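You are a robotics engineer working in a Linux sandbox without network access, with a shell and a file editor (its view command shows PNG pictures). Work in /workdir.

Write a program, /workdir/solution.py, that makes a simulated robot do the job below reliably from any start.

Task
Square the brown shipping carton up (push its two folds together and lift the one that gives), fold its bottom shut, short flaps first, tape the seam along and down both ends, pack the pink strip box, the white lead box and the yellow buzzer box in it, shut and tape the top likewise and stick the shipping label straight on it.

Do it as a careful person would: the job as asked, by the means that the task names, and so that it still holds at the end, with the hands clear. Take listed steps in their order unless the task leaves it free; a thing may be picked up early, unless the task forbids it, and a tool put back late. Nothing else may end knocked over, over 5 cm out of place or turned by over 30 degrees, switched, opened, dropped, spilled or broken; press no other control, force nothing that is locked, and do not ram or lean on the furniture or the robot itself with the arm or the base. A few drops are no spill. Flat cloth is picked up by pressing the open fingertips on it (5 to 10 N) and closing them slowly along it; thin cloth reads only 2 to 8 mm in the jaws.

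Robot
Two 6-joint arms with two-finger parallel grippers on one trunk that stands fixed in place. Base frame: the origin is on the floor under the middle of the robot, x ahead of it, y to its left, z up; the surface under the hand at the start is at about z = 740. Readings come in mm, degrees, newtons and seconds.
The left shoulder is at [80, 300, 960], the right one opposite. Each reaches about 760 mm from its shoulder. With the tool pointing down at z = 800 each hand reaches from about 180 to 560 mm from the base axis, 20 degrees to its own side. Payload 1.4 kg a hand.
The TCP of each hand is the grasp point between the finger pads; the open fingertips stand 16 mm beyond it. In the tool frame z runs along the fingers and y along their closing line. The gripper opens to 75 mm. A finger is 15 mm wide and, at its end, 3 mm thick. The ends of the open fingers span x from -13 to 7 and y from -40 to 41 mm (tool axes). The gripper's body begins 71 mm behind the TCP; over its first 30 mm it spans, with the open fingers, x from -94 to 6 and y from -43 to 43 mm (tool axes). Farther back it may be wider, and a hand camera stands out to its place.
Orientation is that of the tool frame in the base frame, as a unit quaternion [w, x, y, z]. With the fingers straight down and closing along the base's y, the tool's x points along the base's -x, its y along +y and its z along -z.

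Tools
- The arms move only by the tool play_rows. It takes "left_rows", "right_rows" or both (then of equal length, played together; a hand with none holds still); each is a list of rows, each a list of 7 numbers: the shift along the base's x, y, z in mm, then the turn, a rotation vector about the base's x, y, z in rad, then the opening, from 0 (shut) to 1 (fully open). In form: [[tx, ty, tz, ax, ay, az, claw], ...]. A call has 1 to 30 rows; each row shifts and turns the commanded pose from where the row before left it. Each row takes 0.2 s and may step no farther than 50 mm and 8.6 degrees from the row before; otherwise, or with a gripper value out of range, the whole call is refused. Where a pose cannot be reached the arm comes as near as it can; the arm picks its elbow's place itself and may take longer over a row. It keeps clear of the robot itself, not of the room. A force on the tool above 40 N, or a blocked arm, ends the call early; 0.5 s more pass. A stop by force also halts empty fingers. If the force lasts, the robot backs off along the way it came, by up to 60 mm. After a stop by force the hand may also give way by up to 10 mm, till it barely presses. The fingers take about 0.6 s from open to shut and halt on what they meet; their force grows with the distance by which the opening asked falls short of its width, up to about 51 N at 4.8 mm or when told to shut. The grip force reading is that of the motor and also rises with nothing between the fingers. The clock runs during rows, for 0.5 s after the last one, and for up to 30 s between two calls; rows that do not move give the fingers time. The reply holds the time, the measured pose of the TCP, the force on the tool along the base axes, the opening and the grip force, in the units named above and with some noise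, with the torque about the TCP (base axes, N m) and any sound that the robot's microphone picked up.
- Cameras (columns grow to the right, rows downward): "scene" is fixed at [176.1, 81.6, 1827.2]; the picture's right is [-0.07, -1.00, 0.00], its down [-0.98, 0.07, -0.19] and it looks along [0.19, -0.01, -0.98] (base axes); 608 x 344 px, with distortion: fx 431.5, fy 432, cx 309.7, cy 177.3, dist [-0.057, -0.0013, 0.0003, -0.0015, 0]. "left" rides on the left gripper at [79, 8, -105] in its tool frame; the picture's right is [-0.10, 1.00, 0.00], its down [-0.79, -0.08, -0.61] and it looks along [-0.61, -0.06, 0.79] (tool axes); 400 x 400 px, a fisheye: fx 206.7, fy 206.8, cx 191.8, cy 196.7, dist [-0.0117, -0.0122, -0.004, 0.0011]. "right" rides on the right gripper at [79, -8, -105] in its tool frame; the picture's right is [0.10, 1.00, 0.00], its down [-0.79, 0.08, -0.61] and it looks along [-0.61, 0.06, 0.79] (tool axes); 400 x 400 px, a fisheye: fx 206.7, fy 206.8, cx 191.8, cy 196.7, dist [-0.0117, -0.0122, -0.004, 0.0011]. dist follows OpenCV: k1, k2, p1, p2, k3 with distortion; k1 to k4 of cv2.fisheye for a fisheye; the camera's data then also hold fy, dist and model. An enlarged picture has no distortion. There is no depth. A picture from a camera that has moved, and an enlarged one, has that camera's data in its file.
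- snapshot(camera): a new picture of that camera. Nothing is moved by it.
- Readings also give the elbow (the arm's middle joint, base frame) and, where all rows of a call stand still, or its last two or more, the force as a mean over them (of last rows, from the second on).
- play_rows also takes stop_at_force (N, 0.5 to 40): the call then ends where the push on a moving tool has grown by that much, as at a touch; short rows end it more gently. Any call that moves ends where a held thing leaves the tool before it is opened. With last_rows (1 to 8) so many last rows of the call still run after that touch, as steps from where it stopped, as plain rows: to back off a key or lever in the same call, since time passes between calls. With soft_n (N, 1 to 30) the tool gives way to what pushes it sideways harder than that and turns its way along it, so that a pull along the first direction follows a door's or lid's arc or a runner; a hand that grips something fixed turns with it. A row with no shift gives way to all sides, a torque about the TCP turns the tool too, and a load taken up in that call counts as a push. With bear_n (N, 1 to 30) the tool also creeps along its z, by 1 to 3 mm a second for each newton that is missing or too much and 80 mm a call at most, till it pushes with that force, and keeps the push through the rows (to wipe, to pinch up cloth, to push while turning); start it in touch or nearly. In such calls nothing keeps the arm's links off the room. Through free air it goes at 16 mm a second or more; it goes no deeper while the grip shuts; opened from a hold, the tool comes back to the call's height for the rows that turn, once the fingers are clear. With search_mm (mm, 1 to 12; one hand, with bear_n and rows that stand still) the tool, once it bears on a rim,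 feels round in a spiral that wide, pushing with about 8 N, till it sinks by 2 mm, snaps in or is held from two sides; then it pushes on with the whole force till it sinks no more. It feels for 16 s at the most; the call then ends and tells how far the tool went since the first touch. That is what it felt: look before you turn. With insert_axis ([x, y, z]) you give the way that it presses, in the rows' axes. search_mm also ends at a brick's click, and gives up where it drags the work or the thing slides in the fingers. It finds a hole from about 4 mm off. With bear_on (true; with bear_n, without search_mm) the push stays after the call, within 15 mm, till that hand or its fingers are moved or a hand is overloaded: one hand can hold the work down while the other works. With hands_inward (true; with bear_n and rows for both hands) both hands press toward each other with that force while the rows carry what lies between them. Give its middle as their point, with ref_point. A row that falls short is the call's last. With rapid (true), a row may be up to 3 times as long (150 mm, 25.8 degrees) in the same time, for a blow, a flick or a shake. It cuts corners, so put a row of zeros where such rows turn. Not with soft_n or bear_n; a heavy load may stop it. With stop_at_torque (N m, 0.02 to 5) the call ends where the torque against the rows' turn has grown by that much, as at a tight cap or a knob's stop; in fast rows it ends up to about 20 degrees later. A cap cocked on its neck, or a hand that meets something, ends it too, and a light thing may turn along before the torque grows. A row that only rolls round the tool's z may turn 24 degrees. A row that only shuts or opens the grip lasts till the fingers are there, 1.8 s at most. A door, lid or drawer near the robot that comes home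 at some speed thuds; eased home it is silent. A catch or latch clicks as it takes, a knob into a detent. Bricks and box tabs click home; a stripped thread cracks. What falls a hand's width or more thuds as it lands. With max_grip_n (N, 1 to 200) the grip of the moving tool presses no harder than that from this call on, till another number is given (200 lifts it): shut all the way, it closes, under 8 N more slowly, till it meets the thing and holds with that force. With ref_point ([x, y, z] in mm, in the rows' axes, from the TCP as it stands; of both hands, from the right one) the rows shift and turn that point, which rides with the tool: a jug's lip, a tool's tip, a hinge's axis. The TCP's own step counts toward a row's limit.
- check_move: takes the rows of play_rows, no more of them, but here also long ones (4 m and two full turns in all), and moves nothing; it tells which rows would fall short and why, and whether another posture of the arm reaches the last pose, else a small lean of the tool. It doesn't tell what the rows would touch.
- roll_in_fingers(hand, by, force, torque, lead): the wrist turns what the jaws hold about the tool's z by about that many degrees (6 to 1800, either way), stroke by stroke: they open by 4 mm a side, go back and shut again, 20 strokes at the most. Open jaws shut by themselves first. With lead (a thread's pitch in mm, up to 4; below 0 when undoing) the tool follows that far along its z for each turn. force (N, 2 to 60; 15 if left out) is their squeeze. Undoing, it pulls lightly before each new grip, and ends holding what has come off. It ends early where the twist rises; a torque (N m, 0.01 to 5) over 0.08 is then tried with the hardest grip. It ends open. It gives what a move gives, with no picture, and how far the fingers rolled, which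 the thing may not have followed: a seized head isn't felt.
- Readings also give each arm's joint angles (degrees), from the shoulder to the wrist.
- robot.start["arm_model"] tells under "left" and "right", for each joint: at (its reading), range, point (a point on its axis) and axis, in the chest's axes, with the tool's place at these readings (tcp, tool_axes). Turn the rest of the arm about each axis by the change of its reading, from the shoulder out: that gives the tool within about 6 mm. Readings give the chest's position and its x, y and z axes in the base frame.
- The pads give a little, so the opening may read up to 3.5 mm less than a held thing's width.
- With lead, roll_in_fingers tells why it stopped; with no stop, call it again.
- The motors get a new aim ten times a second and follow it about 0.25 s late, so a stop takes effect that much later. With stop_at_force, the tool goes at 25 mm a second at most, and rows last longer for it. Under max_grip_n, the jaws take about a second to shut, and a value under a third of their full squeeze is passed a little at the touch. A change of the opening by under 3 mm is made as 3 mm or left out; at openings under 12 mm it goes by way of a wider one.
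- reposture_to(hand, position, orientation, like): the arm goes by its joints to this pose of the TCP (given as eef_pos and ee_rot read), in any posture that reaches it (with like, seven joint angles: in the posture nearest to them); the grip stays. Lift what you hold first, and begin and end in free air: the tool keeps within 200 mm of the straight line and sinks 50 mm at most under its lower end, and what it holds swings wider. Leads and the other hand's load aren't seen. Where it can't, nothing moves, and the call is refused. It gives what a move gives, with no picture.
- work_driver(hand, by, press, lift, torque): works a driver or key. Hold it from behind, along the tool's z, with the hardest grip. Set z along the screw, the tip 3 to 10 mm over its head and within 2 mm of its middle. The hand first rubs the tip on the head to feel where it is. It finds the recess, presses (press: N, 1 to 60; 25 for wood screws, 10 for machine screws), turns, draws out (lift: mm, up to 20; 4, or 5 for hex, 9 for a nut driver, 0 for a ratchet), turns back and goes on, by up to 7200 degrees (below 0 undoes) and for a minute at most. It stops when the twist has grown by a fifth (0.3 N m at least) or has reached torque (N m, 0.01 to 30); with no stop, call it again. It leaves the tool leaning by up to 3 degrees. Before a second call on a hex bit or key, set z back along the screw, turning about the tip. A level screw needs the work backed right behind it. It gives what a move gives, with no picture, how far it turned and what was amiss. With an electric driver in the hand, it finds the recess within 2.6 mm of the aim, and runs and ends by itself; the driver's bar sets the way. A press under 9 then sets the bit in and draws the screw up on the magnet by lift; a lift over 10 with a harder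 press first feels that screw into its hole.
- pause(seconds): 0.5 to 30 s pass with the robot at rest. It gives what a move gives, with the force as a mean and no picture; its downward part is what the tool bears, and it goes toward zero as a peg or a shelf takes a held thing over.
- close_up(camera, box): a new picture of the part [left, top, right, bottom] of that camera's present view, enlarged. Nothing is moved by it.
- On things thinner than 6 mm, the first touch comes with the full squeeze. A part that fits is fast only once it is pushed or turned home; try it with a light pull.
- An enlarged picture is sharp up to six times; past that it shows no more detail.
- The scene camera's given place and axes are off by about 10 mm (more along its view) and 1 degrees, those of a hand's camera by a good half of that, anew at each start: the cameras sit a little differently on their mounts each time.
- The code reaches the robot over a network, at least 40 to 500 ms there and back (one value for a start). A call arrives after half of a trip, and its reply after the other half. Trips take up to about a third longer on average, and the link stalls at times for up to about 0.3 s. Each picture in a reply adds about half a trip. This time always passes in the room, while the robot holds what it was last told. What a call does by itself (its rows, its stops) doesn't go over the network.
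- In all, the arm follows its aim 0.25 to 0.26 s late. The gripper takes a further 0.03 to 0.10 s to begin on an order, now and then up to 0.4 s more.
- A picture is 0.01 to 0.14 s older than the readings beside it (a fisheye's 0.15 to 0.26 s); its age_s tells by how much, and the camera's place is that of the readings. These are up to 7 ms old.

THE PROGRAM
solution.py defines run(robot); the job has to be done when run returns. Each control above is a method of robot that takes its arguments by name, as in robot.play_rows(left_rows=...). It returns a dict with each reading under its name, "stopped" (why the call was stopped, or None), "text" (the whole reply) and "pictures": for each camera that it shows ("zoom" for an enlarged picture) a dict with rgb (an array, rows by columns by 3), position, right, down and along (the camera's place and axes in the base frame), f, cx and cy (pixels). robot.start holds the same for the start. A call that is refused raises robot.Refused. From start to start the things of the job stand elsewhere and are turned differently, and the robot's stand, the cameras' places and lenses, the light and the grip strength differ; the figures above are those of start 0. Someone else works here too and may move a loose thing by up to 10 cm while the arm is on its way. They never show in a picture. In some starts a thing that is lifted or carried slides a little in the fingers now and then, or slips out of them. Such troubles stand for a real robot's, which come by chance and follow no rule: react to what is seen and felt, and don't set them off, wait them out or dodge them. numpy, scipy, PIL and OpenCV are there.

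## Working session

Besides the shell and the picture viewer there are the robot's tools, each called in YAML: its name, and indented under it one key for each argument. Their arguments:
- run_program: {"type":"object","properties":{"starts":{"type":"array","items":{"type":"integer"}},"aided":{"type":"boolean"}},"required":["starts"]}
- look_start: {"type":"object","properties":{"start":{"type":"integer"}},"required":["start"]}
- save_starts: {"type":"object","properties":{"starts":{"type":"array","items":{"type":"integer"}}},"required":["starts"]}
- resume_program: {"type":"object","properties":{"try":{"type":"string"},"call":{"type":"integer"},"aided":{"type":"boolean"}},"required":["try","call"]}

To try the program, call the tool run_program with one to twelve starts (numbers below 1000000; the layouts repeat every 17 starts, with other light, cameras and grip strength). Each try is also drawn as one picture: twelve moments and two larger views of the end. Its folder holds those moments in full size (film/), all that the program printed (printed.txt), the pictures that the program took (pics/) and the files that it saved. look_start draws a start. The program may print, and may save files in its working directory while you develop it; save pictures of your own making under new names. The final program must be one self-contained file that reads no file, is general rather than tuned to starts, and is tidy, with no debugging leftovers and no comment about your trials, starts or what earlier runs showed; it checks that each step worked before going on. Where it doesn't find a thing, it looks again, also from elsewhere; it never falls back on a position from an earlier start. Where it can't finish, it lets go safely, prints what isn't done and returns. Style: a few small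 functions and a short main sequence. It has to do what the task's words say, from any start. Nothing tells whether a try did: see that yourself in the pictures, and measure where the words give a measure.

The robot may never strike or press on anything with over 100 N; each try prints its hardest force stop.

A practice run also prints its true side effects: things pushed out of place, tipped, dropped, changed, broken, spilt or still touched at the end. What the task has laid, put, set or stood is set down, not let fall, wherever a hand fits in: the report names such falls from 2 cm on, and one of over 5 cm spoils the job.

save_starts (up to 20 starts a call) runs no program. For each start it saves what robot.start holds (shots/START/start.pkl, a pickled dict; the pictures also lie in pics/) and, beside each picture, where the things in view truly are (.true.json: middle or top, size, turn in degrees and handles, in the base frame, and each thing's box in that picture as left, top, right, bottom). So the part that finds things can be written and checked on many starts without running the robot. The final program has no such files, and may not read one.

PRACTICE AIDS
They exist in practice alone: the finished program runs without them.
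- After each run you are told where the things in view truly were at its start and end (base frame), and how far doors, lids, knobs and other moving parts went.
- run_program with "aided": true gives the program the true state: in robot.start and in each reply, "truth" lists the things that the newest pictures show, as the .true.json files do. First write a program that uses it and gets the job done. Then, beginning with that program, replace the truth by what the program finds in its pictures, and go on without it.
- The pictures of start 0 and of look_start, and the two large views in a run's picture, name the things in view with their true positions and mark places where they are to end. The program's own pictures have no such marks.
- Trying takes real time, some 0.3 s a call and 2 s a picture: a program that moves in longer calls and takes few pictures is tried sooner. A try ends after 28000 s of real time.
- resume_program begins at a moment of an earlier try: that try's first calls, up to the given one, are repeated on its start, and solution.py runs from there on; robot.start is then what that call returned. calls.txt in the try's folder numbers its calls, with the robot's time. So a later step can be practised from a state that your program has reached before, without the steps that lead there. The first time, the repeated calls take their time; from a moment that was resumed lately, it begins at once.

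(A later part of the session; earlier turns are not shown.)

```bash
cd /workdir && cat fin/world.py fin/carton.py fin/dev.py
```

```text
from hands import *
from cal import *
from track import *

PARK = (12, -18, 105, 65, 0, 0)
LOOKS = [(15, 12, 163, -62, -64, -85), (-61, 25, 145, -74, 38, -85), (-25, 58, 31, 69, -22, -107), (-64, 22, 72, 76, 36, -89),
         (-36, 17, 99, 49, -1, -27), (-14, 16, 100, 39, 0, 0), (-61, 54, 58, 75, 41, -16), (-28, 43, 38, 76, 8, 88),
         (-58, 26, 69, 77, 10, 103), (-64, -2, 160, -52, 44, 72), (5, 15, 158, -73, -58, 92), (21, -15, 135, 29, -60, 107),
         (9, -1, 120, 46, 1, 17)]
UNKNOWN_ROOM = {'things': (pose((0, 0, TABLE)), (2000, 2000, 78)), 'wall': (pose((0, 990, 1000)), (2000, 500, 1000)),
                'leaflet': (pose((510, 0, TABLE), turn(Y, 30)) @ pose((200, 0, 150)), (200, 420, 170))}
BULK = {'flat': ((0, 0, 0), FLAT), 'gun': ((0, 0, 0), vec(307, 125, 58)), 'label': ((13, 0, -38), vec(142, 118, 78)),
        **{name: ((0, 0, 0), size) for name, size in BOXES.items()}}
NONE = np.zeros(3)
FAIR_FIT = 0.06


def go_to_posture(rig, hand, q=PARK):
    side = SIDE[hand]
    rig.travel(hand, chain(hand, vec(*q) * (side, 1, 1, 1, side, side))[0], 1, speed=220, spin=40)


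def close_up(rig, point, radius):
    """The scene camera's enlarged picture of a place, in a list that is empty if it does not see the place."""
    middle, size = rig.scene.project(point), vec(*rig.scene.rgb.shape[1::-1])
    half = size / size[1] * radius * scale_at(rig.scene, point)
    low, high = (middle - half).clip(0, size), (middle + half).clip(0, size)
    return [rig.look('scene', np.r_[low, high])] if (high - low > half).all() else []


def glance(rig, point, radius=190):
    """Pictures of a place from all the cameras that face it."""
    views = close_up(rig, point, radius)
    for hand, arm in rig.arms.items():
        sight = apply(inv(arm.at()), point) - (79, 0, -105)
        if unit(sight) @ (-0.61, 0, 0.79) > 0.5 and np.linalg.norm(sight) < 560:
            views.append(rig.look(hand))
    return views


def look_round(rig, hands, postures=LOOKS):
    views = []
    for hand in hands:
        for q in postures:
            go_to_posture(rig, hand, q)
            views.append(rig.look(hand))
        go_to_posture(rig, hand)
    return views


def remember(rig, name, T):
    shift, size = BULK[name]
    rig.things[name], rig.blocks[name] = T, (T @ pose(shift), size / 2)
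    return T


def free_hands(rig):
    return [hand for hand, arm in rig.arms.items() if not arm.held and not arm.push.any() and (arm.claw > 0 or arm.width < 1)]


def bring_camera(rig, hand, point, facing=Z):
    """Bring a hand's camera to where it sees a place that faces this way."""
    def viewpoint(way):
        sight = slanted(*way[:2])
        R = axes(sight, x=turn(sight, way[2]) @ -Z) @ turn(Y, 18)
        return pose(point - way[3] * sight - R @ (79, 0, -105), R)
    ways = itertools.product(range(-180, 180, 20), (15, 35, 50, 62), (0, -40, 40, -80, 80), (230, 280, 340))
    way, value = choose(ways, lambda w: 25 * (1 + slanted(*w[:2]) @ facing) + 0.02 * w[3], lambda w: ease(rig, hand, [viewpoint(w)], solid(rig), 75))
    log('camera', hand, way, '%.0f %.2f' % (value, -slanted(*way[:2]) @ facing))  #D
    if value > 0:
        rig.travel(hand, viewpoint(way), 1)


def searches(rig, near, radius):
    """Pictures for finding a thing, ever more thoroughly, each with the pose round which to search."""
    if near is not None:
        yield glance(rig, near[:3, 3], radius), near
        for hand in sorted(free_hands(rig), key=lambda hand: -SIDE[hand] * near[1, 3])[:1]:
            bring_camera(rig, hand, near[:3, 3])
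            yield glance(rig, near[:3, 3], radius + 110), near
    views = look_round(rig, free_hands(rig), LOOKS[2:9]) + [rig.look('scene')]
    yield views, near
    yield views, None


def locate(rig, name):
    """Look at a thing again; if it is not where it was, look for it from elsewhere."""
    for views, near in searches(rig, rig.things.get(name), 200 if name in ('flat', 'gun') else 130):
        T = FINDERS[name](views, near, rig.edge)
        noted(rig, name, views, T)  #D
        if T is not None:
            return remember(rig, name, T)
    raise Failed('cannot find the ' + name)


def survey(rig):
    """Look round with all cameras, calibrate the robot by what they see, and find the room and the things."""
    rig.blocks = dict(UNKNOWN_ROOM)
    for hand in SIDE:
        go_to_posture(rig, hand)
    rig.scene = rig.look('scene')
    views = [rig.scene]
    for place in ((740, 100, 880), (740, -100, 880), (390, 30, 745), (560, -380, 800), (450, 300, 770)):
        views += close_up(rig, vec(*place), 150)
    views += look_round(rig, SIDE)
    marks = calibrate(rig, [view for view in views if view.camera == 'scene' or np.abs(view.arms[view.camera].strain()).max() < 1.5])
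    for arm in rig.arms.values():
        arm.aim = arm.at()
    rig.edge, rig.wall = find_table(views)
    rig.blocks = {'wall': (pose((0, rig.wall + 500, 1000)), (2000, 500, 1000)), 'leaflet': find_leaflet(marks)}
    found = {name: find(views, None, rig.edge) for name, find in FINDERS.items()}
    align(rig, views, found)  #D
    for name in sorted(found, key=lambda name: found[name] is None):
        locate(rig, name) if found[name] is None else remember(rig, name, found[name])
    rig.last_seen = flat_carton(rig.things.pop('flat'))
    note_carton(rig, rig.last_seen)
    del rig.blocks['flat']


def note_carton(rig, carton):
    rig.carton, rig.blocks['carton'] = carton, carton.block()
    return carton.S


def see_carton(rig, *loose, **angles):
    """Measure where the carton is, and those of its angles that may have changed."""
    guess = rig.carton.changed(**angles)
    note_carton(rig, guess)
    views = glance(rig, guess.block()[0][:3, 3])
    carton, fit = track(views, guess, loose)
    tracked(rig, views, guess, loose, carton, fit)  #D
    check(fit > FAIR_FIT, 'the carton is not as it should be')
    rig.last_seen = carton
    return note_carton(rig, carton)


def find_carton(rig):
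    """Search for the carton, which may be as it was last seen, as it was meant to be, or flat."""
    for views, near in searches(rig, rig.carton.block()[0], 260):
        flat = find_flat(views, None, rig.edge) if near is None and rig.last_seen.lies() else None
        guesses = [rig.carton, rig.last_seen] if flat is None else [flat_carton(flat)]
        loose = [('walls',) if guess.lies() else FLAPS + ('walls',) * (guess.angles['other'] == 0) for guess in guesses]
        carton, fit = max((track(views, *way) for way in zip(guesses, loose)), key=lambda found: found[1])
        tracked(rig, views, guesses[0], loose[0], carton, fit)  #D
        if fit > 2 * FAIR_FIT:
            rig.last_seen = carton
            return note_carton(rig, carton)
    raise Failed('cannot find the carton')


def solid(rig, *skip):
    return FIXED + [block for name, block in rig.blocks.items() if name not in skip]


def ease(rig, hand, poses, blocks, width=30, held=()):
    """The least of the degrees that the joints keep from their ends and of the millimetres that the hand keeps from blocks."""
    least = np.inf
    for T in poses:
        least = min(least, rig.arms[hand].margin(T))
        if least > -5:
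            spheres = balls(hand, joints_for(hand, T)[0], width, held)
            least = min(least, clearance(spheres, blocks[1:]) + 6, clearance(spheres[4:], blocks[:1]) + 6)
    return least


def choose(options, cost, worth, enough=10):
    """The option whose worth, counted up to what is enough, most exceeds its cost; and that worth."""
    best = (-np.inf, None, None)
    for option in sorted(options, key=cost):
        if enough - cost(option) <= best[0]:
            break
        value = min(enough, worth(option))
        best = max(best, (value - cost(option), option, value), key=lambda b: b[0])
    return best[1:]


def site(rig, usual, poses, swivels=(0,), further=lambda S, blocks: np.inf):
    """The place near the usual one at which a carton stands free and the hands best take their poses; and a test for places that will do."""
    blocks = solid(rig, 'carton', *BOXES)

    def worth(S):
        rim = np.vstack([a + (np.roll(a, 1, 0) - a) * s for a in Carton(S, **usual.angles).corners() for s in (0, 0.5)])
        room = min(clearance(np.c_[rim, np.zeros(len(rim))], blocks[1:]) - 4, rim[:, 0].mean() - rig.edge - 70, further(S, blocks))
        return room if room < -15 else min(room, *(ease(rig, hand, own, blocks) for hand, own in poses(S).items()))
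    changes = itertools.product(range(-80, 61, 10), range(-80, 61, 20), swivels)
    change, value = choose(changes, lambda c: 0.05 * np.linalg.norm(vec(*c) * (1, 1, 2)), lambda c: worth(slid(usual.S, c)))
    log('site', change, 'worth %.0f' % value)  #D
    goal = slid(usual.S, change)
    return goal, lambda S: (gap(S, goal) < vec(9, 3)).all() or (gap(S, goal) < vec(32, 9)).all() and worth(S) > value - 6


def reach(rig, poses, claw, *loose):
    """Bring the hands to their poses near the carton; they follow if it turns out to have moved."""
    for _ in range(4):
        S = rig.carton.S
        for hand, T in poses(S).items():
            rig.travel(hand, T, claw[hand] if isinstance(claw, dict) else claw)
        rig.settle(*poses(S))
        if (gap(S, see_carton(rig, *loose)) < vec(14, 7)).all():
            return rig.carton.S
    raise Failed('the carton does not stay in place')


def reach_thing(rig, hand, name, hover, claw):
    """Bring a hand to its pose near a thing and look again; gives the thing's pose, or None if it has moved."""
    T = rig.things[name]
    rig.travel(hand, T @ hover, claw)
    rig.settle(hand)
    seen = locate(rig, name)
    if name in BOXES and seen[:3, 0] @ T[:3, 0] < 0:
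        seen = remember(rig, name, slid(seen, (0, 0, 180)))
    return seen if (gap(T, seen) < vec(14, 10)).all() else None


def lift(rig, *hands, by=45 * Z):
    rig.relax(*hands)
    rig.move({hand: shifted(rig.arms[hand].aim, by) for hand in hands}, push=dict.fromkeys(hands, NONE))


def arrived(rig, hand):
    """Whether a hand that went down got to its aim, rather than onto something."""
    arm = rig.arms[hand]
    off = arm.at()[:3, 3] - arm.aim[:3, 3]
    log('    arrived', off)  #D
    return off[2] < 7 and np.hypot(*off[:2]) < 9
from things import *

FLAPS = ('near', 'far', 'left', 'right')
FLAT_OPENING = pose((-2, -50.5, 0), turn(X, 90))


class Carton:
    """The carton as seen from the opening S that is being worked on: the angle of its walls, of each flap, and of the flaps at the other end."""

    def __init__(self, S, **angles):
        self.S, self.angles = S, {'walls': 90.0, 'other': 0.0, **dict.fromkeys(FLAPS, 0.0), **angles}

    def lies(self):
        return abs(self.S[2, 2]) < 0.5

    def slant(self):
        """From the middle of the opening to the middle of the far wall."""
        return turn(Z, self.angles['walls']) @ (75, 0, 0) + 2 * Y

    def changed(self, x=0, y=0, yaw=0, **angles):
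        """The carton slid on the table and with other angles; the near wall stays in place as the walls turn."""
        new = Carton(self.S, **{**self.angles, **angles})
        new.S = slid(self.S, (x, y, yaw)) @ pose(new.slant() - self.slant())
        return new

    def panels(self):
        """Walls and flaps, each as its middle and two half edges."""
        across = turn(Z, self.angles['walls']) @ X
        outward = np.cross(across, Z)
        sides = [(-self.slant(), 110 * X, -Y, 0), (self.slant(), 110 * X, Y, 0), (-110 * X - 2 * outward, 73 * across, -outward, 4), (110 * X + 2 * outward, 73 * across, outward, 4)]
        panels = []
        for name, (middle, half, out, sunk) in zip(FLAPS, sides):
            panels.append((middle - 50.5 * Z, half * 1.02, (50.5 - sunk) * Z))
            for angle, end in ((self.angles[name], 1), (self.angles['other'], -1)):
                flap = 38.5 * (np.cos(np.radians(angle)) * end * Z - np.sin(np.radians(angle)) * out)
                panels.append((middle + (end * (50.5 - sunk) - 50.5) * Z + flap, half, flap))
        panels = np.array(panels) @ self.S[:3, :3].T
        panels[:, 0] += self.S[:3, 3]
        return panels

    def corners(self):
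        panels = self.panels()
        return panels[:, :1] + vec((1, 1), (1, -1), (-1, -1), (-1, 1)) @ panels[:, 1:]

    def block(self):
        points = apply(inv(self.S), self.corners().reshape(-1, 3))
        return self.S @ pose((points.max(0) + points.min(0)) / 2), np.ptp(points, axis=0) / 2 + 2

    def turned_over(self):
        """The same carton, shut at this end, as seen from its other opening."""
        return Carton(self.S @ pose((0, 0, -101), turn(X, 180)), walls=180 - self.angles['walls'], other=90.0)


def flat_carton(middle):
    """The flat carton whose outline has this middle."""
    return Carton(pose((*middle[:2, 3], TABLE + 6.6), middle[:3, :3]) @ FLAT_OPENING, walls=2)


def flat_middle(carton):
    """The middle of a lying carton's outline once it is pressed flat."""
    return carton.changed(walls=2).S @ inv(FLAT_OPENING)


def under(carton):
    """The frame on the table under the middle of a lying carton's lower wall."""
    return carton.S @ pose(-carton.slant() - (0, 2, 50.5), turn(X, -90))


def far_wall_frame(carton):
    """The opening as it will be when the walls are square and the far wall has stayed in place."""
    return carton.S @ pose(carton.slant() - 77 * Y)


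def by_far_wall(S, **angles):
    """The carton whose far wall stands as that of a square carton at S does."""
    return Carton(S @ pose(77 * Y - Carton(S, **angles).slant()), **angles)
import pickle, os, time, traceback, sys
np.set_printoptions(precision=1,suppress=True,linewidth=200)
_logf=open('log.txt','w'); _trf=open('trace.txt','w'); DEV={'n':0,'G':np.eye(4),'look':0,'step':''}
def log(*a): print(*a,file=_logf,flush=True)
def status(rig,tag='',hands=SIDE):
    for h in hands:
        a=rig.arms[h]; T=a.at()
        log('  ',tag,'t%.0f'%rig.reply['time'],h[0],'at',T[:3,3],'err',T[:3,3]-a.aim[:3,3],'%.1fdeg'%gap(T,a.aim)[1],'F',a.force,'w',a.width)
class Counted:
    def __init__(s,robot): s.__dict__.update(_r=robot,start=robot.start,Refused=robot.Refused)
    def __getattr__(s,k):
        f=getattr(s._r,k)
        def g(**a):
            if k=='play_rows' and FILM and not a.pop('whole',0):
                n=len(a.get('left_rows') or a['right_rows'])
                for i in range(0,n,FILM):
                    r=g(whole=1,**{q:x[i:i+FILM] if q.endswith('rows') else x for q,x in a.items()}); spy(RIG[0],r)
                    if r['stopped']: break
                return r
            DEV['n']+=1; r=f(**a)
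            if k in('play_rows','pause') and RIG:
                w=sys._getframe(1); st=[]
                while w: st.append('%s:%d'%(w.f_code.co_name,w.f_lineno)); w=w.f_back
                print(DEV['n'],'t%.1f'%r['time'],len(a.get('left_rows') or a.get('right_rows') or []),'<'.join(x.split(':')[0] for x in st[1:4]),*['| %s q %s trail %s F %s w %.1f g %.0f'%(h[0],read_joints(r,h),joints_for(h,RIG[0].arms[h].sent)[0]-read_joints(r,h),np.array(r[h+'_wrist_force']),r[h+'_grip_width'],r[h+'_grasp_force']) for h in SIDE if h+'_rows' in a],r['stopped'] or '',file=_trf,flush=True)
            for l in r['text'].split('\n'):
                if 'hear' in l and 'rip' not in l: log('     HEARD',l[:100])
            return r
        return g
RIG=[]
def spy(rig,r=None,tag=''):
    rig.moved=False
    for a in rig.arms.values(): a.read(r or rig.reply)
    V=close_up(rig,vec(380,0,840),260)+[rig.look(h) for h in SIDE if h[0] in SPY]; T=truths(V); c=rig.carton and true_carton(T,rig.carton,DEV['G']); keep('spy',V)
    P=[apply(inv(under(c) if abs(c.S[2,1])>0.7 else c.S),apply(a.at(),a.point)).round() if c else a.at()[:3,3].round() for a in rig.arms.values()]
    log('     spy',tag,DEV['look'],c and show(c),'L',P[0],rig.arms['left'].force.round(),'R',P[1],rig.arms['right'].force.round())
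def truths(views): return {t['name'].replace('brown shipping carton','c').strip():t for v in views for t in v.truth or []}
def true_things(T):
    o={k.split()[0]:pose(t['centre'],turn(Z,t['yaw'])) for k,t in T.items() if 'box' in k}
    if 'c inside' in T: t=T['c inside']; R=turn(Z,t['yaw']); o['flat']=pose(vec(*t['top'][:2],745)+44.5*R[:,1]+77*R[:,0],R)
    if 'red tape gun' in T: t=T['red tape gun']; o['gun']=pose(t['centre'],turn(Z,t['yaw']))
    if 'shipping label' in T: t=T['shipping label']; o['label']=pose(t['centre'],turn(Z,t['yaw']+90))
    return o
def yaw_of(T): return np.degrees(np.arctan2(T[1,0],T[0,0]))
def miss(k,F,T):
    p=180 if k in BOXES else 360
    return '%s %s'%(k,None) if F is None else '%s %s %.0f'%(k,F[:2,3].round(),yaw_of(F))+('' if T is None else ' err %s %.1f'%(F[:2,3]-(DEV['G']@T)[:2,3],(yaw_of(F)-yaw_of(DEV['G']@T)+p/2)%p-p/2))
def keep(name,views,**extra):
    os.makedirs('looks',exist_ok=True); DEV['look']+=1
    V=[{**{k:x for k,x in v.__dict__.items() if k not in('colours','free')},'arms':{h:a.__dict__ for h,a in v.arms.items()}} for v in views]
    pickle.dump(dict(extra,views=V,G=DEV['G'],step=DEV['step'],n=DEV['n']),open('looks/%03d_%s.pkl'%(DEV['look'],name),'wb'))
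def align(rig,views,F):
    T=true_things(truths(views)); ks=[k for k in F if F[k] is not None and k in T and gap(F[k],T[k])[0]<60]
    if len(ks)>2:
        A=np.array([F[k][:3,3] for k in ks]); B=np.array([T[k][:3,3] for k in ks]); a,b=A.mean(0),B.mean(0)
        R=turn(Z,np.degrees(np.arctan2(np.cross(B-b,A-a)[:,2].sum(),((A-a)*(B-b))[:,:2].sum()))); DEV['G']=pose((a-R@b)*(1,1,0),R)
    log('edge %.0f wall %.0f'%(rig.edge,rig.wall),'|'.join(miss(k,F[k],T.get(k)) for k in F))
def noted(rig,name,views,F):
    log('   #%d'%(DEV['look']+1),'t%.0f'%rig.reply['time'],miss(name,F,true_things(truths(views)).get(name)),[v.camera[0] for v in views]); keep(name,views,found=F,near=rig.things.get(name),thing=name)
def cparts(th):
    c,s=np.cos(np.radians(th)),np.sin(np.radians(th)); P={}
    for n,p,h in (('front',(-75*c,-75*s-2),50.5),('back',(75*c,75*s+2),50.5),('left',(-110-2*s,2*c),46.5),('right',(110+2*s,-2*c),46.5)):
        P['c %s wall'%n if n!='front' else 'c']=('centre',vec(p[0],0,p[1]))
        P['c %s bottom flap'%n]=('pivot',vec(p[0],-h,p[1])); P['c %s top flap'%n]=('pivot',vec(p[0],h,p[1]))
    return P
def true_carton(T,guess,G):
    top=guess.angles['other']>45; last=DEV.setdefault('angles',{})
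    last.update({k:t['now'] for k,t in T.items() if 'now' in t})
    th=next((T[k]['now'] if k!='c back wall' else 180-T[k]['now'] for k in ('c left wall','c right wall','c back wall') if k in T),last.get('th',2)); last['th']=th
    P=cparts(th); ks=[k for k in P if k in T]
    if len(ks)<3: return None
    A=[P[k][1] for k in ks]; B=[vec(*T[k][P[k][0]]) for k in ks]; a,b=np.mean(A,0),np.mean(B,0)
    A=[p-a for p in A]; B=[p-b for p in B]
    for k in ks:
        if 'flap' in k and k.split()[1] in('front','back'):
            A.append(X*60*(1 if k in('c back bottom flap','c front top flap') else -1)); B.append(60*vec(*T[k]['axis']))
    R=Rotation.align_vectors(np.array(B),np.array(A))[0].as_matrix(); K=G@pose(b-R@a,R)
    sx=1 if K[:3,0]@guess.S[:3,0]>0 else -1; z=Y*(1 if top else -1); y=np.cross(z,X*sx)
    S=K@pose(z*50.5,np.column_stack([X*sx,y,z])); e='top' if top else 'bottom'
    names=dict(far='back' if y[2]>0 else 'front',near='front' if y[2]>0 else 'back',right='right' if sx>0 else 'left',left='left' if sx>0 else 'right')
    c=Carton(S,walls=180-th if top else th,other=guess.angles['other'],**{k:last.get('c %s %s flap'%(n,e),0) for k,n in names.items()})
    c.legs=[last.get('c %s %s flap'%(n,'bottom' if top else 'top'),0) for n in names.values()]; return c
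def show(c): return '%s yaw %.1f tip %.0f '%(c.S[:3,3],yaw_of(c.S)+90,np.degrees(np.arccos(min(1,max(abs(c.S[2,2]),abs(c.S[2,1]))))))+' '.join('%s=%.0f'%(k[0],a) for k,a in c.angles.items() if k!='other')
def tracked(rig,views,guess,loose,c,fit):
    T=truths(views); true=true_carton(T,c,DEV['G']); tag='   #%d t%.0f %s'%(DEV['look']+1,rig.reply['time'],''.join(v.camera[0] for v in views))
    keep('carton',views,guess=(guess.S,guess.angles),loose=loose,true=true and (true.S,true.angles,true.legs),blocks=dict(rig.blocks),found=(c.S,c.angles))
    log(tag,show(c),'fit %.2f'%fit,'| off' if true else '',*([c.S[:2,3]-true.S[:2,3],'%.1f'%(yaw_of(c.S)-yaw_of(true.S)),' '.join('%s%+.0f'%(k[0],a-true.angles[k]) for k,a in c.angles.items() if abs(a-true.angles[k])>4),'tip %s'%show(true).split('tip ')[1].split()[0]] if true else []))
def peek(rig,*cams):
    r=[rig.look(c) for c in cams]; return r,truths(r)
def gunlog(rig,S,tag):
    R=rig.arms['right']; s=''
    if tag in('ready','first half','down'):
        V,T=peek(rig,'right','scene'); keep('gun_held',V,grip=R.hold,S=S); g=T.get('red tape gun')
        if g: s='grip off %s'%apply(inv(R.at()@inv(R.hold)),apply(DEV['G'],g['centre']))
    log('    ',tag,'roller',apply(inv(S),apply(R.at(),R.point)),'F',S[:3,:3].T@R.force,'w',R.width,s)
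def boxlog(rig):
    V,T=peek(rig,'left'); keep('packed',V,S=rig.carton.S)
    log('     boxes',*['%s %s %.0f tilt %s'%(k[:5],apply(inv(rig.carton.S)@DEV['G'],t['centre']).round(),t['yaw'],t.get('tilt')) for k,t in T.items() if 'box' in k])
def labellog(rig,tag):
    V,T=peek(rig,'right','scene'); keep('label_'+tag,V,S=rig.carton.S); t=T.get('shipping label'); R=rig.arms['right']
    log('     label',tag,t and (apply(inv(rig.carton.S)@DEV['G'],t['centre']).round(),'yaw',t['yaw']+yaw_of(DEV['G'])-yaw_of(rig.carton.S),'tilt',t.get('tilt')),'w',R.width)
def pack_state(rig):
    d={k:v for k,v in rig.__dict__.items() if k not in('robot','arms','scene','carton','reply','last_seen')}
    return dict(rig=d,arms={h:a.__dict__ for h,a in rig.arms.items()},scene=rig.scene and {k:v for k,v in rig.scene.__dict__.items() if k not in('arms','colours','free')},carton=rig.carton and (rig.carton.S,rig.carton.angles),dev=dict(DEV))
def run_dev(robot):
    rig=Rig(Counted(robot)); first=0; RIG.append(rig)
    if RESUME:
        s=pickle.load(open('/workdir/runs/%s/ck%02d.pkl'%RESUME,'rb')); first=RESUME[1]; rig.__dict__.update(s['rig']); DEV.update(s['dev'])
        for h in SIDE: rig.arms[h].__dict__.update(s['arms'][h])
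        rig.scene=View.__new__(View); rig.scene.__dict__.update(s['scene']); rig.last_seen=rig.carton=s['carton'] and Carton(s['carton'][0],**s['carton'][1])
    try:
        for k,(step,_) in enumerate(STEPS):
            if first<=k<=LAST:
                DEV['step']='%02d_%s'%(k,step.__name__); log('== %d %s call %d t%.0f'%(k,step.__name__,DEV['n'],rig.reply['time'])); pickle.dump(pack_state(rig),open('ck%02d.pkl'%k,'wb')); attempt(rig,step)
        log('DONE t%.0f'%rig.reply['time']); pickle.dump(pack_state(rig),open('ck%02d.pkl'%(min(LAST,len(STEPS))+1),'wb')); log('call',DEV['n'])
    except Failed as e: log('FAILED',e,'call',DEV['n'])
    except Exception: log('CRASH',traceback.format_exc()[-900:])
run=run_dev
```

```bash
cd /workdir && cat fin/kin.py fin/cam.py fin/mask.py fin/see.py fin/things.py fin/track.py
```

```text
import copy
import itertools
import re
from collections import namedtuple
from contextlib import suppress
from functools import partial
import numpy as np
import cv2
from scipy.ndimage import gaussian_filter1d
from scipy.optimize import minimize
from scipy.sparse import coo_matrix
from scipy.sparse.csgraph import connected_components
from scipy.spatial.distance import cdist
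from scipy.spatial.transform import Rotation

X, Y, Z = np.eye(3)
SIDE = {'left': 1, 'right': -1}
DOWN = np.diag([-1.0, 1.0, -1.0])
JOINT_LOW = np.array([-140, -88, 16, -88, -88, -118.0])
JOINT_HIGH = np.array([140, 118, 175, 88, 88, 118.0])
WRIST_IN_TOOL = np.array([-44.0, 0.0, -166.3])
UPPER_ARM, FOREARM, FOREARM_BEND, WRIST_LINK = 264.0, 252.25, np.radians(13.77), 74.0


def vec(*values):
    return np.array(values, float)


def unit(v):
    return np.asarray(v, float) / np.linalg.norm(v)


def units(rows):
    return rows / np.maximum(np.linalg.norm(rows, axis=-1, keepdims=True), 1e-9)


def turn(axis, degrees):
    """Rotation matrix about an axis."""
    return cv2.Rodrigues(unit(axis) * np.radians(degrees))[0]


def rotvec(R):
    return Rotation.from_matrix(R).as_rotvec()


def pose(p=(0, 0, 0), R=np.eye(3)):
    T = np.eye(4)
    T[:3, :3], T[:3, 3] = R, p
    return T


def nudge(x):
    """Pose from a shift in mm and a rotation vector in degrees."""
    return pose(x[:3], cv2.Rodrigues(np.radians(x[3:6]))[0])


def inv(T):
    return pose(-T[:3, :3].T @ T[:3, 3], T[:3, :3].T)


def apply(T, points):
    return np.asarray(points, float) @ T[:3, :3].T + T[:3, 3]


def shifted(T, by):
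    return pose(T[:3, 3] + by, T[:3, :3])


def about(point, axis, degrees):
    """Motion that turns about a line through a point."""
    R = turn(axis, degrees)
    return pose(point - R @ point, R)


def axes(z, x=None, y=None):
    """Tool orientation from the finger direction z and roughly one more axis."""
    z = unit(z)
    y = unit(np.cross(z, x)) if y is None else unit(y - z * np.dot(y, z))
    return np.column_stack([np.cross(y, z), y, z])


def blend(A, B, s):
    R = cv2.Rodrigues(s * rotvec(B[:3, :3] @ A[:3, :3].T))[0] @ A[:3, :3]
    return pose(A[:3, 3] + s * (B[:3, 3] - A[:3, 3]), R)


def gap(A, B):
    """Distance in mm and angle in degrees between two poses."""
    return np.linalg.norm(A[:3, 3] - B[:3, 3]), np.degrees(np.linalg.norm(rotvec(B[:3, :3] @ A[:3, :3].T)))


def arm_base(hand):
    return vec(60, 300 * SIDE[hand], 960)


def chain(hand, q):
    """Tool pose, joint points and joint axes for the joint angles q (degrees)."""
    slew = turn(Z, q[0])
    out, across = slew @ X, slew @ Y
    lean = np.radians([q[1], q[1] + q[2], q[1] + q[2] + q[3]]) - [0, FOREARM_BEND, 0]
    points = [arm_base(hand), arm_base(hand) + 20 * out]
    for length, a in zip((UPPER_ARM, FOREARM, WRIST_LINK), lean):
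        points.append(points[-1] + length * (np.sin(a) * out + np.cos(a) * Z))
    pitched = slew @ turn(Y, q[1] + q[2] + q[3] - 180)
    R = pitched @ turn(X, q[4]) @ DOWN @ turn(Z, q[5])
    T = pose(points[-1] - R @ WRIST_IN_TOOL, R)
    return T, np.array(points + points[-1:]), np.array([Z, across, across, across, pitched @ X, R[:, 2]])


def joints_for(hand, T):
    """Joint angles (degrees) of a tool pose, and how many degrees they keep from their ends."""
    R = T[:3, :3]
    wrist = apply(T, WRIST_IN_TOOL) - arm_base(hand)
    slew = np.arctan2(wrist[1], wrist[0])
    out, across = vec(np.cos(slew), np.sin(slew), 0), vec(-np.sin(slew), np.cos(slew), 0)
    swing = np.arcsin(np.clip(R[:, 2] @ across, -1, 1))
    pitch = np.arctan2(R[:, 2] @ out, R[2, 2]) % (2 * np.pi)
    r, z = wrist @ out - 20 - WRIST_LINK * np.sin(pitch), wrist[2] - WRIST_LINK * np.cos(pitch)
    c = (r * r + z * z - UPPER_ARM ** 2 - FOREARM ** 2) / (2 * UPPER_ARM * FOREARM)
    bend = np.arccos(np.clip(c, -1, 1))
    shoulder = np.arctan2(r, z) - np.arctan2(FOREARM * np.sin(bend), UPPER_ARM + FOREARM * np.cos(bend))
    elbow = bend + FOREARM_BEND
    hinge = -np.cos(pitch) * out + np.sin(pitch) * Z
    roll = np.arctan2(hinge @ R[:, 1], -hinge @ R[:, 0])
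    q = np.degrees([slew, shoulder, elbow, pitch - shoulder - elbow, swing, roll])
    return q, min((q - JOINT_LOW).min(), (JOINT_HIGH - q).min()) - 100 * max(0.0, c - 1)


def read_pose(reply, hand):
    w, x, y, z = reply[hand + '_ee_rot']
    return pose(reply[hand + '_eef_pos'], Rotation.from_quat([x, y, z, w]).as_matrix())


def read_joints(reply, hand):
    a, s = reply[hand + '_joint angles'], SIDE[hand]
    return vec(-s * a[0], a[1], a[3], a[4], s * (a[5] - 90), -s * a[6])
from kin import *


class View:
    """A picture with its lens and its pose T (camera to base frame)."""

    def __init__(self, picture):
        self.rgb = np.ascontiguousarray(picture['rgb'])
        u, _, vt = np.linalg.svd(np.column_stack([picture[k] for k in ('right', 'down', 'along')]))
        self.T = pose(picture['position'], u @ vt)
        self.f = vec(picture['f'], picture.get('fy', picture['f']))
        self.c = vec(picture['cx'], picture['cy'])
        self.model, self.dist = picture.get('model'), np.asarray(picture.get('dist', []), float)

    def project(self, points, T=None):
        """Pixels of points in the base frame; nan where the lens cannot see them."""
        p = apply(inv(self.T if T is None else T), points)
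        side = np.maximum(np.hypot(p[..., 0], p[..., 1]), 1e-9)
        angle, k = np.arctan2(side, p[..., 2]), self.dist
        if self.model == 'fisheye':
            a = angle ** 2
            r = angle * (1 + a * (k[0] + a * (k[1] + a * (k[2] + a * k[3]))))
            xy = p[..., :2] * np.where(angle < 1.25, r / side, np.nan)[..., None]
        else:
            xy = p[..., :2] / np.where(angle < 1.05, p[..., 2], np.nan)[..., None]
            if len(k):
                x, y = xy[..., 0], xy[..., 1]
                a = x * x + y * y
                g = 1 + a * (k[0] + a * (k[1] + a * k[4]))
                xy = np.stack([x * g + 2 * k[2] * x * y + k[3] * (a + 2 * x * x),
                               y * g + 2 * k[3] * x * y + k[2] * (a + 2 * y * y)], -1)
        return xy * self.f + self.c

    def rays(self, pixels):
        """Unit directions in the base frame through these pixels."""
        px = np.asarray(pixels, float).reshape(-1, 1, 2)
        K = np.array([[self.f[0], 0, self.c[0]], [0, self.f[1], self.c[1]], [0, 0, 1]])
        undo = cv2.fisheye.undistortPoints if self.model == 'fisheye' else cv2.undistortPoints
        xy = undo(px, K, self.dist if len(self.dist) else np.zeros(5)).reshape(-1, 2)
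        d = np.column_stack([xy, np.ones(len(xy))]) @ self.T[:3, :3].T
        return d / np.linalg.norm(d, axis=1, keepdims=True)

    def on_level(self, pixels, z):
        """Where the rays through these pixels meet the height z."""
        d = self.rays(pixels)
        return self.T[:3, 3] + d * ((z - self.T[2, 3]) / d[:, 2])[:, None]
from rig import *

FINGER_HULL = np.array([(7, 0, 16), (-13, 0, 16), (7, 4, 16), (-13, 4, 16), (7, 34, -58), (7, 0, -62), (-80, 0, -62), (-80, 34, -58)])
CUBE = np.array([(x, y, z) for x in (-1, 1) for y in (-1, 1) for z in (-1, 1)], float)


def arm_hulls(arm):
    """Corner points of convex pieces that cover an arm."""
    T = arm.at()
    points = chain(arm.hand, joints_for(arm.hand, T)[0])[1]
    hand = [(FINGER_HULL + (0, arm.width / 2, 0)) * (1, s, 1) for s in (1, -1)]
    hand += [CUBE * (51, 66, 25) + (-43, 0, -85), CUBE * (36, 36, 48) + (-44, 0, -155)]
    stalk = [CUBE * (50, 9, 9) + (30, 0, -120), CUBE * 16 + (79, 8 * SIDE[arm.hand], -105)]
    links = [np.vstack([a + 30 * CUBE, b + 30 * CUBE]) for a, b in zip(points[1:4], points[2:5])]
    return [apply(T, p) for p in hand], [apply(T, p) for p in stalk] + links


def paint(view, mask, corners, value=1):
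    """Fill the picture of a convex body."""
    px = view.project(np.vstack([a + (corners - a) * s for a in corners for s in (0, 0.25, 0.5)]))
    px = px[np.isfinite(px).all(1)].clip(-3000, 3000)
    if len(px) > 2:
        cv2.fillConvexPoly(mask, cv2.convexHull(px.round().astype(np.int32)), value)
    return mask


def open_part(view):
    """The part of a picture that the robot's own arms leave free."""
    mask = np.zeros(view.rgb.shape[:2], np.uint8)
    for hand, arm in view.arms.items():
        near, far = arm_hulls(arm)
        for corners in near + ([] if hand == view.camera else far):
            paint(view, mask, corners)
    if view.model == 'fisheye':
        rows, columns = np.indices(mask.shape)
        mask[(np.hypot(columns - view.c[0], rows - view.c[1]) > view.f[0]) | (rows > 330)] = 1
    return 1 - cv2.dilate(mask, np.ones((5, 5), np.uint8))


def resample(view, image, points, outside=0):
    """The values of a picture-sized array at a grid of points in space."""
    px = np.nan_to_num(view.project(points), nan=-9).clip(-9, 9999).astype(np.float32)
    return cv2.remap(image, px[..., 0], px[..., 1], cv2.INTER_LINEAR, borderValue=outside)


def lattice(F, half, step):
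    """A grid of points in the x-y plane of the frame F; columns follow x and rows y."""
    xs, ys = (np.arange(-h, h + step / 2, step) for h in half)
    return F[:3, 3] + xs[None, :, None] * F[:3, 0] + ys[:, None, None] * F[:3, 1]
from mask import *

HUES = {'green': (-52, -33), 'card': (19, -35), 'grey': (-2, -8), 'pink': (36, -2), 'yellow': (14, -105), 'red': (90, -17), 'tape': (42, -75)}
CUBE_RIM = np.array([p for p in itertools.product((-1, -0.33, 0.33, 1), repeat=3) if (np.abs(p) == 1).sum() > 1])


def colours(view):
    """For each known colour, how likely each pixel shows it; the table's green sets the white balance."""
    if not hasattr(view, 'colours'):
        logs = 100 * np.log(cv2.GaussianBlur(view.rgb.astype(np.float32), (0, 0), 0.6) + 2)
        hue = logs[..., ::2] - logs[..., 1:2]
        green = hue[np.linalg.norm(hue - HUES['green'], axis=2) < 25]
        if len(green) > 2000:
            hue -= (np.median(green, 0) - HUES['green']).clip(-12, 12)
        like = np.array([np.exp(-((hue - np.float32(h)) ** 2).sum(2).clip(0, 9000) / 250) for h in HUES.values()])
        view.colours, view.free = dict(zip(HUES, like / like.sum(0))), open_part(view).astype(np.float32)
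        view.colours['white'] = view.colours['grey'] * ((logs[..., 1] - (np.median(logs[..., 1][view.free > 0]) + 15)) / 20).clip(0, 1)
    return view.colours


def evidence(view, weights):
    """A picture that speaks for (above 0) or against a thing, from weights of colours."""
    return sum(w * colours(view)[name] for name, w in weights.items()) * view.free


def scale_at(view, points):
    """Pixels to a millimetre at these places."""
    return view.f[0] / np.linalg.norm(points - view.T[:3, 3], axis=-1)


def trust(view, points):
    return 0.25 if view.camera == 'scene' else np.minimum(1.0, scale_at(view, points) / 0.8) ** 3


def overhead(views, weights, grid):
    """The mean evidence of the views on a level grid; 0 where none of them sees it."""
    total, share = 0, 0.01
    for view in views:
        weight = trust(view, grid) * units(view.T[:3, 3] - grid)[..., 2].clip(0) ** 2
        total = total + weight * resample(view, evidence(view, weights), grid)
        share = share + weight * resample(view, view.free, grid)
    return (total / share).astype(np.float32)


def best_place(grid, layers, yaws):
    """The pose on a grid where patterns (functions of the thing's x and y) fit their pictures best, and the score."""
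    step, best = np.linalg.norm(grid[0, 1] - grid[0, 0]), (-np.inf, None)
    for yaw in yaws:
        score = 0
        for picture, pattern, reach in layers:
            spots = lattice(np.eye(4), [step * np.ceil(reach / step)] * 2, step) @ turn(Z, yaw)
            score = score + cv2.filter2D(picture, -1, pattern(spots[..., 0], spots[..., 1]).astype(np.float32), borderType=cv2.BORDER_CONSTANT)
        peak = np.unravel_index(score.argmax(), score.shape)
        best = max(best, (score[peak], pose(grid[peak], turn(Z, yaw))), key=lambda b: b[0])
    return best[1], best[0]


def oblong(size, rim=0.0, at=(0, 0)):
    """Pattern that takes the mean within an oblong, less the mean of a rim round it."""
    def pattern(x, y):
        out = np.maximum(np.abs(x - at[0]) - size[0] / 2, np.abs(y - at[1]) - size[1] / 2)
        inside, around = out < 0, (out >= 0) & (out < rim)
        return inside / inside.sum() - around / max(1, around.sum())
    return pattern


def block(size, at=(0, 0, 0)):
    """Points along the edges of a block."""
    return CUBE_RIM * size / 2 + at


def tiles(size, counts):
    """A block cut into smaller ones, whose edges stay nearly straight in a fisheye."""
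    return np.array([(CUBE / 2 + np.r_[k] + 0.5) * size / counts - size / 2 for k in np.ndindex(*counts)])


def silhouette(view, parts):
    """The window of the picture that holds these convex parts, and their mask in it."""
    px = view.project(parts)
    seen = np.isfinite(px).all(-1)
    if seen.sum() < 3:
        return np.s_[:0, :0], np.zeros((0, 0), np.uint8)
    size = view.rgb.shape[1::-1]
    low, high = px[seen].min(0).clip(0, size).astype(int), (px[seen].max(0) + 2).clip(0, size).astype(int)
    mask = np.zeros((high - low)[::-1], np.uint8)
    for part, ok in zip(px, seen) if mask.size else ():
        if ok.sum() > 2:
            cv2.fillConvexPoly(mask, cv2.convexHull(((part[ok] - low).clip(-2000, 2000) * 16).astype(np.int32)), 1, shift=4)
    return np.s_[low[1]:high[1], low[0]:high[0]], mask


def outline_score(views, weights, near):
    """A function that tells how much evidence (in square mm) the silhouette of convex parts covers."""
    proofs = [(view, evidence(view, weights) * np.float32(trust(view, near) / scale_at(view, near) ** 2)) for view in views]

    def score(parts):
        shapes = [silhouette(view, parts) for view, _ in proofs]
        return sum(float((proof[window] * mask).sum()) for (_, proof), (window, mask) in zip(proofs, shapes))
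    return score


def climb(score, steps, rounds=2):
    """The changes, from zero, at which a score is greatest."""
    x = np.zeros(len(steps))
    for k in range(rounds):
        simplex = np.vstack([x, x + np.eye(len(x)) * (-0.4) ** k])
        x = minimize(lambda x: -score(x * steps), x, method='Nelder-Mead', options={'initial_simplex': simplex, 'xatol': 0.03, 'fatol': np.inf, 'maxfev': 60 * len(x)}).x
    return x * steps


def slid(T, x):
    """A pose shifted by x[0], x[1] and turned by x[2] on the table."""
    return pose(T[:3, 3] + (x[0], x[1], 0), turn(Z, x[2]) @ T[:3, :3])


def best_views(views, point, count=6):
    def worth(view):
        colours(view)
        return trust(view, point) * resample(view, view.free, lattice(pose(point), (50, 50), 25)).mean() ** 2 * unit(view.T[:3, 3] - point)[2]
    return [view for view in sorted(views, key=worth, reverse=True)[:count] if worth(view) > 0]


def fit_outline(views, T, parts, weights):
    """Slide a thing of convex parts on the table till its silhouette fits the pictures."""
    score = outline_score(best_views(views, T[:3, 3]), weights, T[:3, 3])
    return slid(T, climb(lambda x: score(apply(slid(T, x), parts)), vec(10, 10, 6)))
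from see import *

BOXES = {'pink': vec(115, 52, 36), 'white': vec(105, 55, 38), 'yellow': vec(80, 54, 34)}
LABEL, LABEL_HEIGHT = vec(114, 76, 0), 75
FLAT = vec(374, 255, 10)
SOLID = {'grey': 1, 'pink': 1, 'yellow': 1, 'tape': 1, 'green': -1, 'card': -0.6}
CARD = {'card': 1, 'tape': 0.6, 'green': -1, 'grey': -0.5, 'pink': -0.2, 'yellow': -0.5, 'red': -0.5}
ROLL = {'red': 1, 'tape': 1, 'pink': 0.5, 'green': -1, 'grey': -0.6, 'card': -0.3}
RED = {'red': 1, 'pink': 0.3, 'tape': -1, 'green': -1, 'grey': -0.6, 'card': -1, 'yellow': -1}
PAPER = {'white': 2, 'grey': -1, 'green': -1, 'card': -1}
GUN_PARTS = np.array([[(36 + 35 * np.cos(a), 10.5 + 35 * np.sin(a), 24) for a in np.arange(32) * np.pi / 16], block(vec(126, 17.5, 26), (-86, -17, 0))])


def area(height, near, edge, reach=170, step=4.0):
    """A level grid round a pose, or over the whole table, which begins at x = edge."""
    if near is None:
        return lattice(pose((edge + 340, -70, TABLE + height)), (380, 720), step)
    return lattice(pose((*near[:2, 3], TABLE + height)), (reach, reach), step)


def find_table(views):
    """The x of the table's near edge and the y of its left edge."""
    grid = lattice(pose((450, 0, TABLE)), (450, 950), 5)
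    green = cv2.morphologyEx((overhead(views, {'green': 1}, grid) > 0.5).astype(np.uint8), cv2.MORPH_OPEN, np.ones((7, 7)))
    spots = grid[green > 0]
    return np.percentile(spots[np.abs(spots[:, 1]) < 300, 0], 0.5), np.percentile(spots[spots[:, 0] < 550, 1], 99.5)


def find_leaflet(marks):
    """The block behind the leaflet's printed face."""
    spots = marks[(marks[:, 2] > TABLE + 90) & (marks[:, 2] < TABLE + 290) & (marks[:, 0] > 480)]
    for most in (60, 25, 10, 5):
        plane = np.linalg.lstsq(np.c_[spots[:, 1:] - (0, TABLE), np.ones(len(spots))], spots[:, 0], rcond=None)[0]
        spots = spots[np.abs(np.c_[spots[:, 1:] - (0, TABLE), np.ones(len(spots))] @ plane - spots[:, 0]) < most]
    y = np.percentile(spots[:, 1], (1, 99)).mean()
    foot = pose((plane[2] + plane[0] * y, y, TABLE), turn(Z, -np.degrees(np.arctan(plane[0]))) @ turn(Y, np.degrees(np.arctan(plane[1]))))
    return foot @ pose((100, 0, 130)), vec(100, 235, 180)


def find_box(views, near, edge, name):
    size, grid = BOXES[name], area(BOXES[name][2], near, edge)
    hues = {hue: 5 if hue == name else -4 for hue in ('pink', 'yellow', 'tape', 'red')}
    if name == 'white':
        hues.update(white=1, card=-2)
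    layers = [(overhead(views, SOLID, grid), oblong(size, 16), 85), (overhead(views, hues, grid), oblong(size + 12), 75)]
    T, score = best_place(grid, layers, range(0, 180, 12))
    log('   ', name, 'score %.2f' % score)  #D
    if score > 1.3:
        return fit_outline(views, shifted(T, -size[2] / 2 * Z), [block(size)], SOLID)


def find_flat(views, near, edge):
    """The flat carton's middle, with x from its short panel to its printed one."""
    grid = area(FLAT[2], near, edge - 60, 330)
    T, score = best_place(grid, [(overhead(views, CARD, grid), oblong(FLAT, 20), 250)], range(0, 180, 6))
    log('    flat score %.2f' % score)  #D
    if score > 0.8:
        T = fit_outline(views, shifted(T, -FLAT[2] / 2 * Z), tiles(FLAT, (7, 5, 1)), CARD)
        if near is not None:
            return slid(T, (0, 0, 180 * (T[:3, 0] @ near[:3, 0] < 0)))
        ink = 0
        for view in best_views(views, T[:3, 3], 10):
            strip = lattice(shifted(T, 7 * Z), (150, 28), 1.5)
            dark = cv2.morphologyEx(resample(view, view.rgb[..., 1], strip), cv2.MORPH_BLACKHAT, np.ones((9, 9)))
            seen = cv2.erode(resample(view, view.free * (colours(view)['card'] > 0.3), strip), np.ones((5, 5)))
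            ink += seen[:, -60:].mean() * seen[:, :60].mean() * ((dark * seen)[:, -60:].mean() - (dark * seen)[:, :60].mean())
        log('    ink %.1f' % ink)  #D
        return slid(T, (0, 0, 180 * (ink < 0)))


def find_gun(views, near, edge):
    grid = area(45, near, edge - 60, 260)
    layers = [(overhead(views, ROLL, grid), oblong((96, 96), 18, (36, 8)), 130), (overhead(views, {'red': 1}, grid), oblong((120, 28), 0, (-90, -17)), 160)]
    T, score = best_place(grid, layers, range(0, 360, 8))
    log('    gun score %.2f' % score)  #D
    if score > 1.0:
        return fit_outline(views, shifted(T, -16 * Z), GUN_PARTS, RED)


def find_label(views, near, edge):
    """The label's middle, with x from its free end into the feeder."""
    grid = area(LABEL_HEIGHT, near, edge)
    feeder = overhead(views, {'grey': 2, 'white': -2}, grid)
    T, score = best_place(grid, [(overhead(views, PAPER, grid), oblong(LABEL, 14), 85), (feeder, oblong((118, 118), 0, (25, 0)), 110)], range(0, 360, 8))
    log('    label score %.2f' % score)  #D
    if score > 1.5:
        return fit_outline(views, T, [block(LABEL)], PAPER)


FINDERS = {'flat': find_flat, 'gun': find_gun, 'label': find_label, **{name: partial(find_box, name=name) for name in BOXES}}
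from carton import *

EDGE_SPOTS = np.array([np.roll((1, side, along), 0) if k == 0 else (1, along, side) for k in (0, 1) for side in (-1, 1) for along in np.linspace(-0.86, 0.86, 7)], float)
EDGE_OUT = np.where(np.abs(EDGE_SPOTS) == 1, EDGE_SPOTS, 0) * (0, 1, 1)
EDGE_RUN = np.abs(EDGE_OUT[:, [0, 2, 1]])
CARTON = {'card': 1, 'tape': 0.8, 'green': -1, 'grey': -0.8, 'pink': -0.3, 'yellow': -0.3, 'red': -0.3}
TICKS = np.linspace(-1, 1, 41)
NAMES = ('x', 'y', 'yaw', 'walls', *FLAPS)


def depths(panels, eye, points):
    """How far behind each point its line of sight passes through each panel; inf where it misses."""
    normals = units(np.cross(panels[:, 1], panels[:, 2]))
    local = np.linalg.inv(np.stack([panels[:, 1], panels[:, 2], normals], 1))
    start, ways = (eye - panels[:, :1]) @ local, units(points - eye) @ local
    far = -start[..., 2] / (ways[..., 2] + 1e-9)
    hit = (np.abs(start + far[..., None] * ways).max(-1) < 1) & (far > 0)
    return np.where(hit, far - np.linalg.norm(points - eye, axis=1), np.inf)


def edge_profiles(view, carton, reach):
    """For the edge spots that a view shows: their numbers, their directions across the edge, and how well the picture fits each shift that way."""
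    panels, eye = carton.panels(), view.T[:3, 3]
    points, runs, outs = ((table @ panels).reshape(-1, 3) for table in (EDGE_SPOTS, EDGE_RUN, EDGE_OUT))
    normals = units(np.cross(runs, outs))
    across = units(np.cross(runs, points - eye))
    across *= np.sign((across * outs).sum(1))[:, None]
    points = points + 2 * np.abs((normals * across).sum(1))[:, None] * across
    beyond = depths(panels, eye, points + 3.5 * across)
    parallel = np.abs(normals[::len(EDGE_SPOTS)] @ normals.T) > 0.94
    px = view.project(points + np.array([0 * across, across, units(runs)]))
    shown = np.flatnonzero((beyond.min(0) > -12) & ~(parallel & (beyond < 25)).any(0) & (depths(panels, eye, points - 2.5 * across).min(0) > -25)
                           & np.isfinite(px).all((0, 2)) & (resample(view, view.free, points[None])[0] > 0.5))
    if not len(shown):
        return shown, across[shown], np.zeros((0, len(TICKS))), np.zeros(0), np.zeros(0)
    spot, step, run = (a[shown, None, None] for a in (px[0], px[1] - px[0], px[2] - px[0]))
    scale = np.linalg.norm(step, axis=-1, keepdims=True)
    lines = spot + reach * TICKS[:, None] * step + vec(-2.5, 0, 2.5)[:, None, None] * run
    half = np.maximum(max(1.0, reach / 20), 1.0 / scale) * step
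    inner, outer = (cv2.remap(view.layers, (lines + s * half).reshape(len(shown), -1, 2).astype(np.float32), None, cv2.INTER_LINEAR).reshape(len(shown), 3, -1, 4) for s in (-1, 1))
    free = np.minimum(inner[..., 3], outer[..., 3]).min(1) > 0.99
    change = ((inner - outer)[..., :2].mean(1) ** 2).sum(-1)
    edge = change / (change + 100) * free
    card = (inner + outer)[..., 2].mean(1) / 2
    outline = np.isinf(beyond.min(0))[shown]
    behind = np.exp(-np.abs(TICKS[:, None] - TICKS) * 3) * (TICKS[:, None] > TICKS + 0.06) / 5
    weight = np.sqrt(np.linalg.norm(runs[shown], axis=1) / 60) * (0.8 if view.camera == 'scene' else np.minimum(1, scale.ravel() / 0.9))
    inside, outside = (free - card) @ behind.T, card @ behind
    fit = edge - 0.4 * free - 0.25 * inside - 0.1 * outline[:, None] * outside
    return shown, across[shown], fit * weight[:, None], weight, outline


def varied(carton, change):
    return carton.changed(*change[:3], **{name: carton.angles[name] + c for name, c in zip(NAMES[3:], change[3:])})


def strayed(carton, guess):
    """The change that leads from the guess to the carton."""
    turns = {name: carton.angles[name] for name in NAMES[3:]}
    S = guess.changed(**turns).S
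    yaw = azimuth_of(turn(Z, -azimuth_of(S[:3, 0])) @ carton.S[:3, 0])
    return np.r_[(carton.S - S)[:2, 3], yaw, [turns[name] - guess.angles[name] for name in turns]]


def snug(views, carton, reach, guess, spread):
    """Shift the carton's edges by up to reach so that they fit the pictures best; also gives the fit."""
    spots = [(EDGE_SPOTS @ varied(carton, change).panels()).reshape(-1, 3) for change in np.eye(9, 8)]
    found = [edge_profiles(view, carton, reach) for view in views]
    shown, across, fits, weights, outline = (np.concatenate(part) for part in zip(*found))
    slopes = ((np.array(spots[:-1]) - spots[-1])[:, shown] * across).sum(2)
    fits = np.pad(gaussian_filter1d(fits, max(2, 1.2 * 20 / reach), axis=1, mode='nearest'), ((0, 0), (1, 1)), 'minimum')
    rows, off = np.arange(len(shown)), strayed(carton, guess)

    def score(changes):
        ticks = (changes @ slopes * (20 / reach) + 21.5).clip(0, 42).astype(int)
        return fits[rows, ticks].sum(1) - 1.5 * np.log1p(((off + changes) / spread) ** 2).sum(1)
    random = np.random.default_rng(0)
    middle, width = np.zeros(8), np.minimum(reach * vec(0.4, 0.4, 0.15, 0.2, 0.3, 0.3, 0.3, 0.3), spread)
    for _ in range(8):
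        changes = middle + width * random.normal(size=(250, 8))
        best = changes[np.argsort(-score(changes))[:20]]
        middle, width = best.mean(0), 0.3 * width + 0.7 * best.std(0)
    return varied(carton, middle), score(middle[None])[0], weights[outline > 0].sum()


def prepare(view):
    card = evidence(view, CARTON)
    logs = 100 * np.log(cv2.GaussianBlur(view.rgb.astype(np.float32), (0, 0), 0.7) + 8)
    view.layers = np.dstack([logs.mean(2), 1.5 * (logs[..., 0] - logs[..., 1]), card, view.free]).astype(np.float32)


def track(views, guess, loose):
    """The carton near a guess that fits the pictures best, with the angles that are loose; and how well it fits."""
    for view in views:
        prepare(view)
    spread = vec(12, 12, 4, *(25 if name in loose else 3 for name in NAMES[3:]))

    def best_of(cartons, *reaches):
        for reach in reaches:
            fits = sorted((snug(views, carton, reach, guess, spread) for carton in cartons), key=lambda fit: -fit[1])
            cartons = [fit[0] for fit in fits[:max(2, len(fits) // 4)]]
        return fits[0]

    def unfolded(best):
        for name in loose:
            tried = best_of([best[0].changed(**{name: angle}) for angle in range(2, 104, 12)], 14)[0]
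            best = best_of([best[0], tried, tried], 8)
        return best
    best = unfolded(best_of([guess, best_of([guess], 32)[0]], 14, 8))
    for yaw, enough in ((0, 0.2), (22, 0.1), (-22, 0.1)):
        if best[1] < enough * best[2]:
            starts = [guess, guess.changed(**best[0].angles)][:1 + bool(loose)]
            wide = [start.changed(x, y, yaw) for x, y in itertools.product(range(-90, 91, 36), repeat=2) for start in starts]
            best = max(best, unfolded(best_of(wide, 36, 22, 14, 8)), key=lambda fit: fit[1])
    return Carton(best[0].S, **{**guess.angles, **{name: best[0].angles[name] for name in loose}}), best[1] / max(best[2], 1)
```

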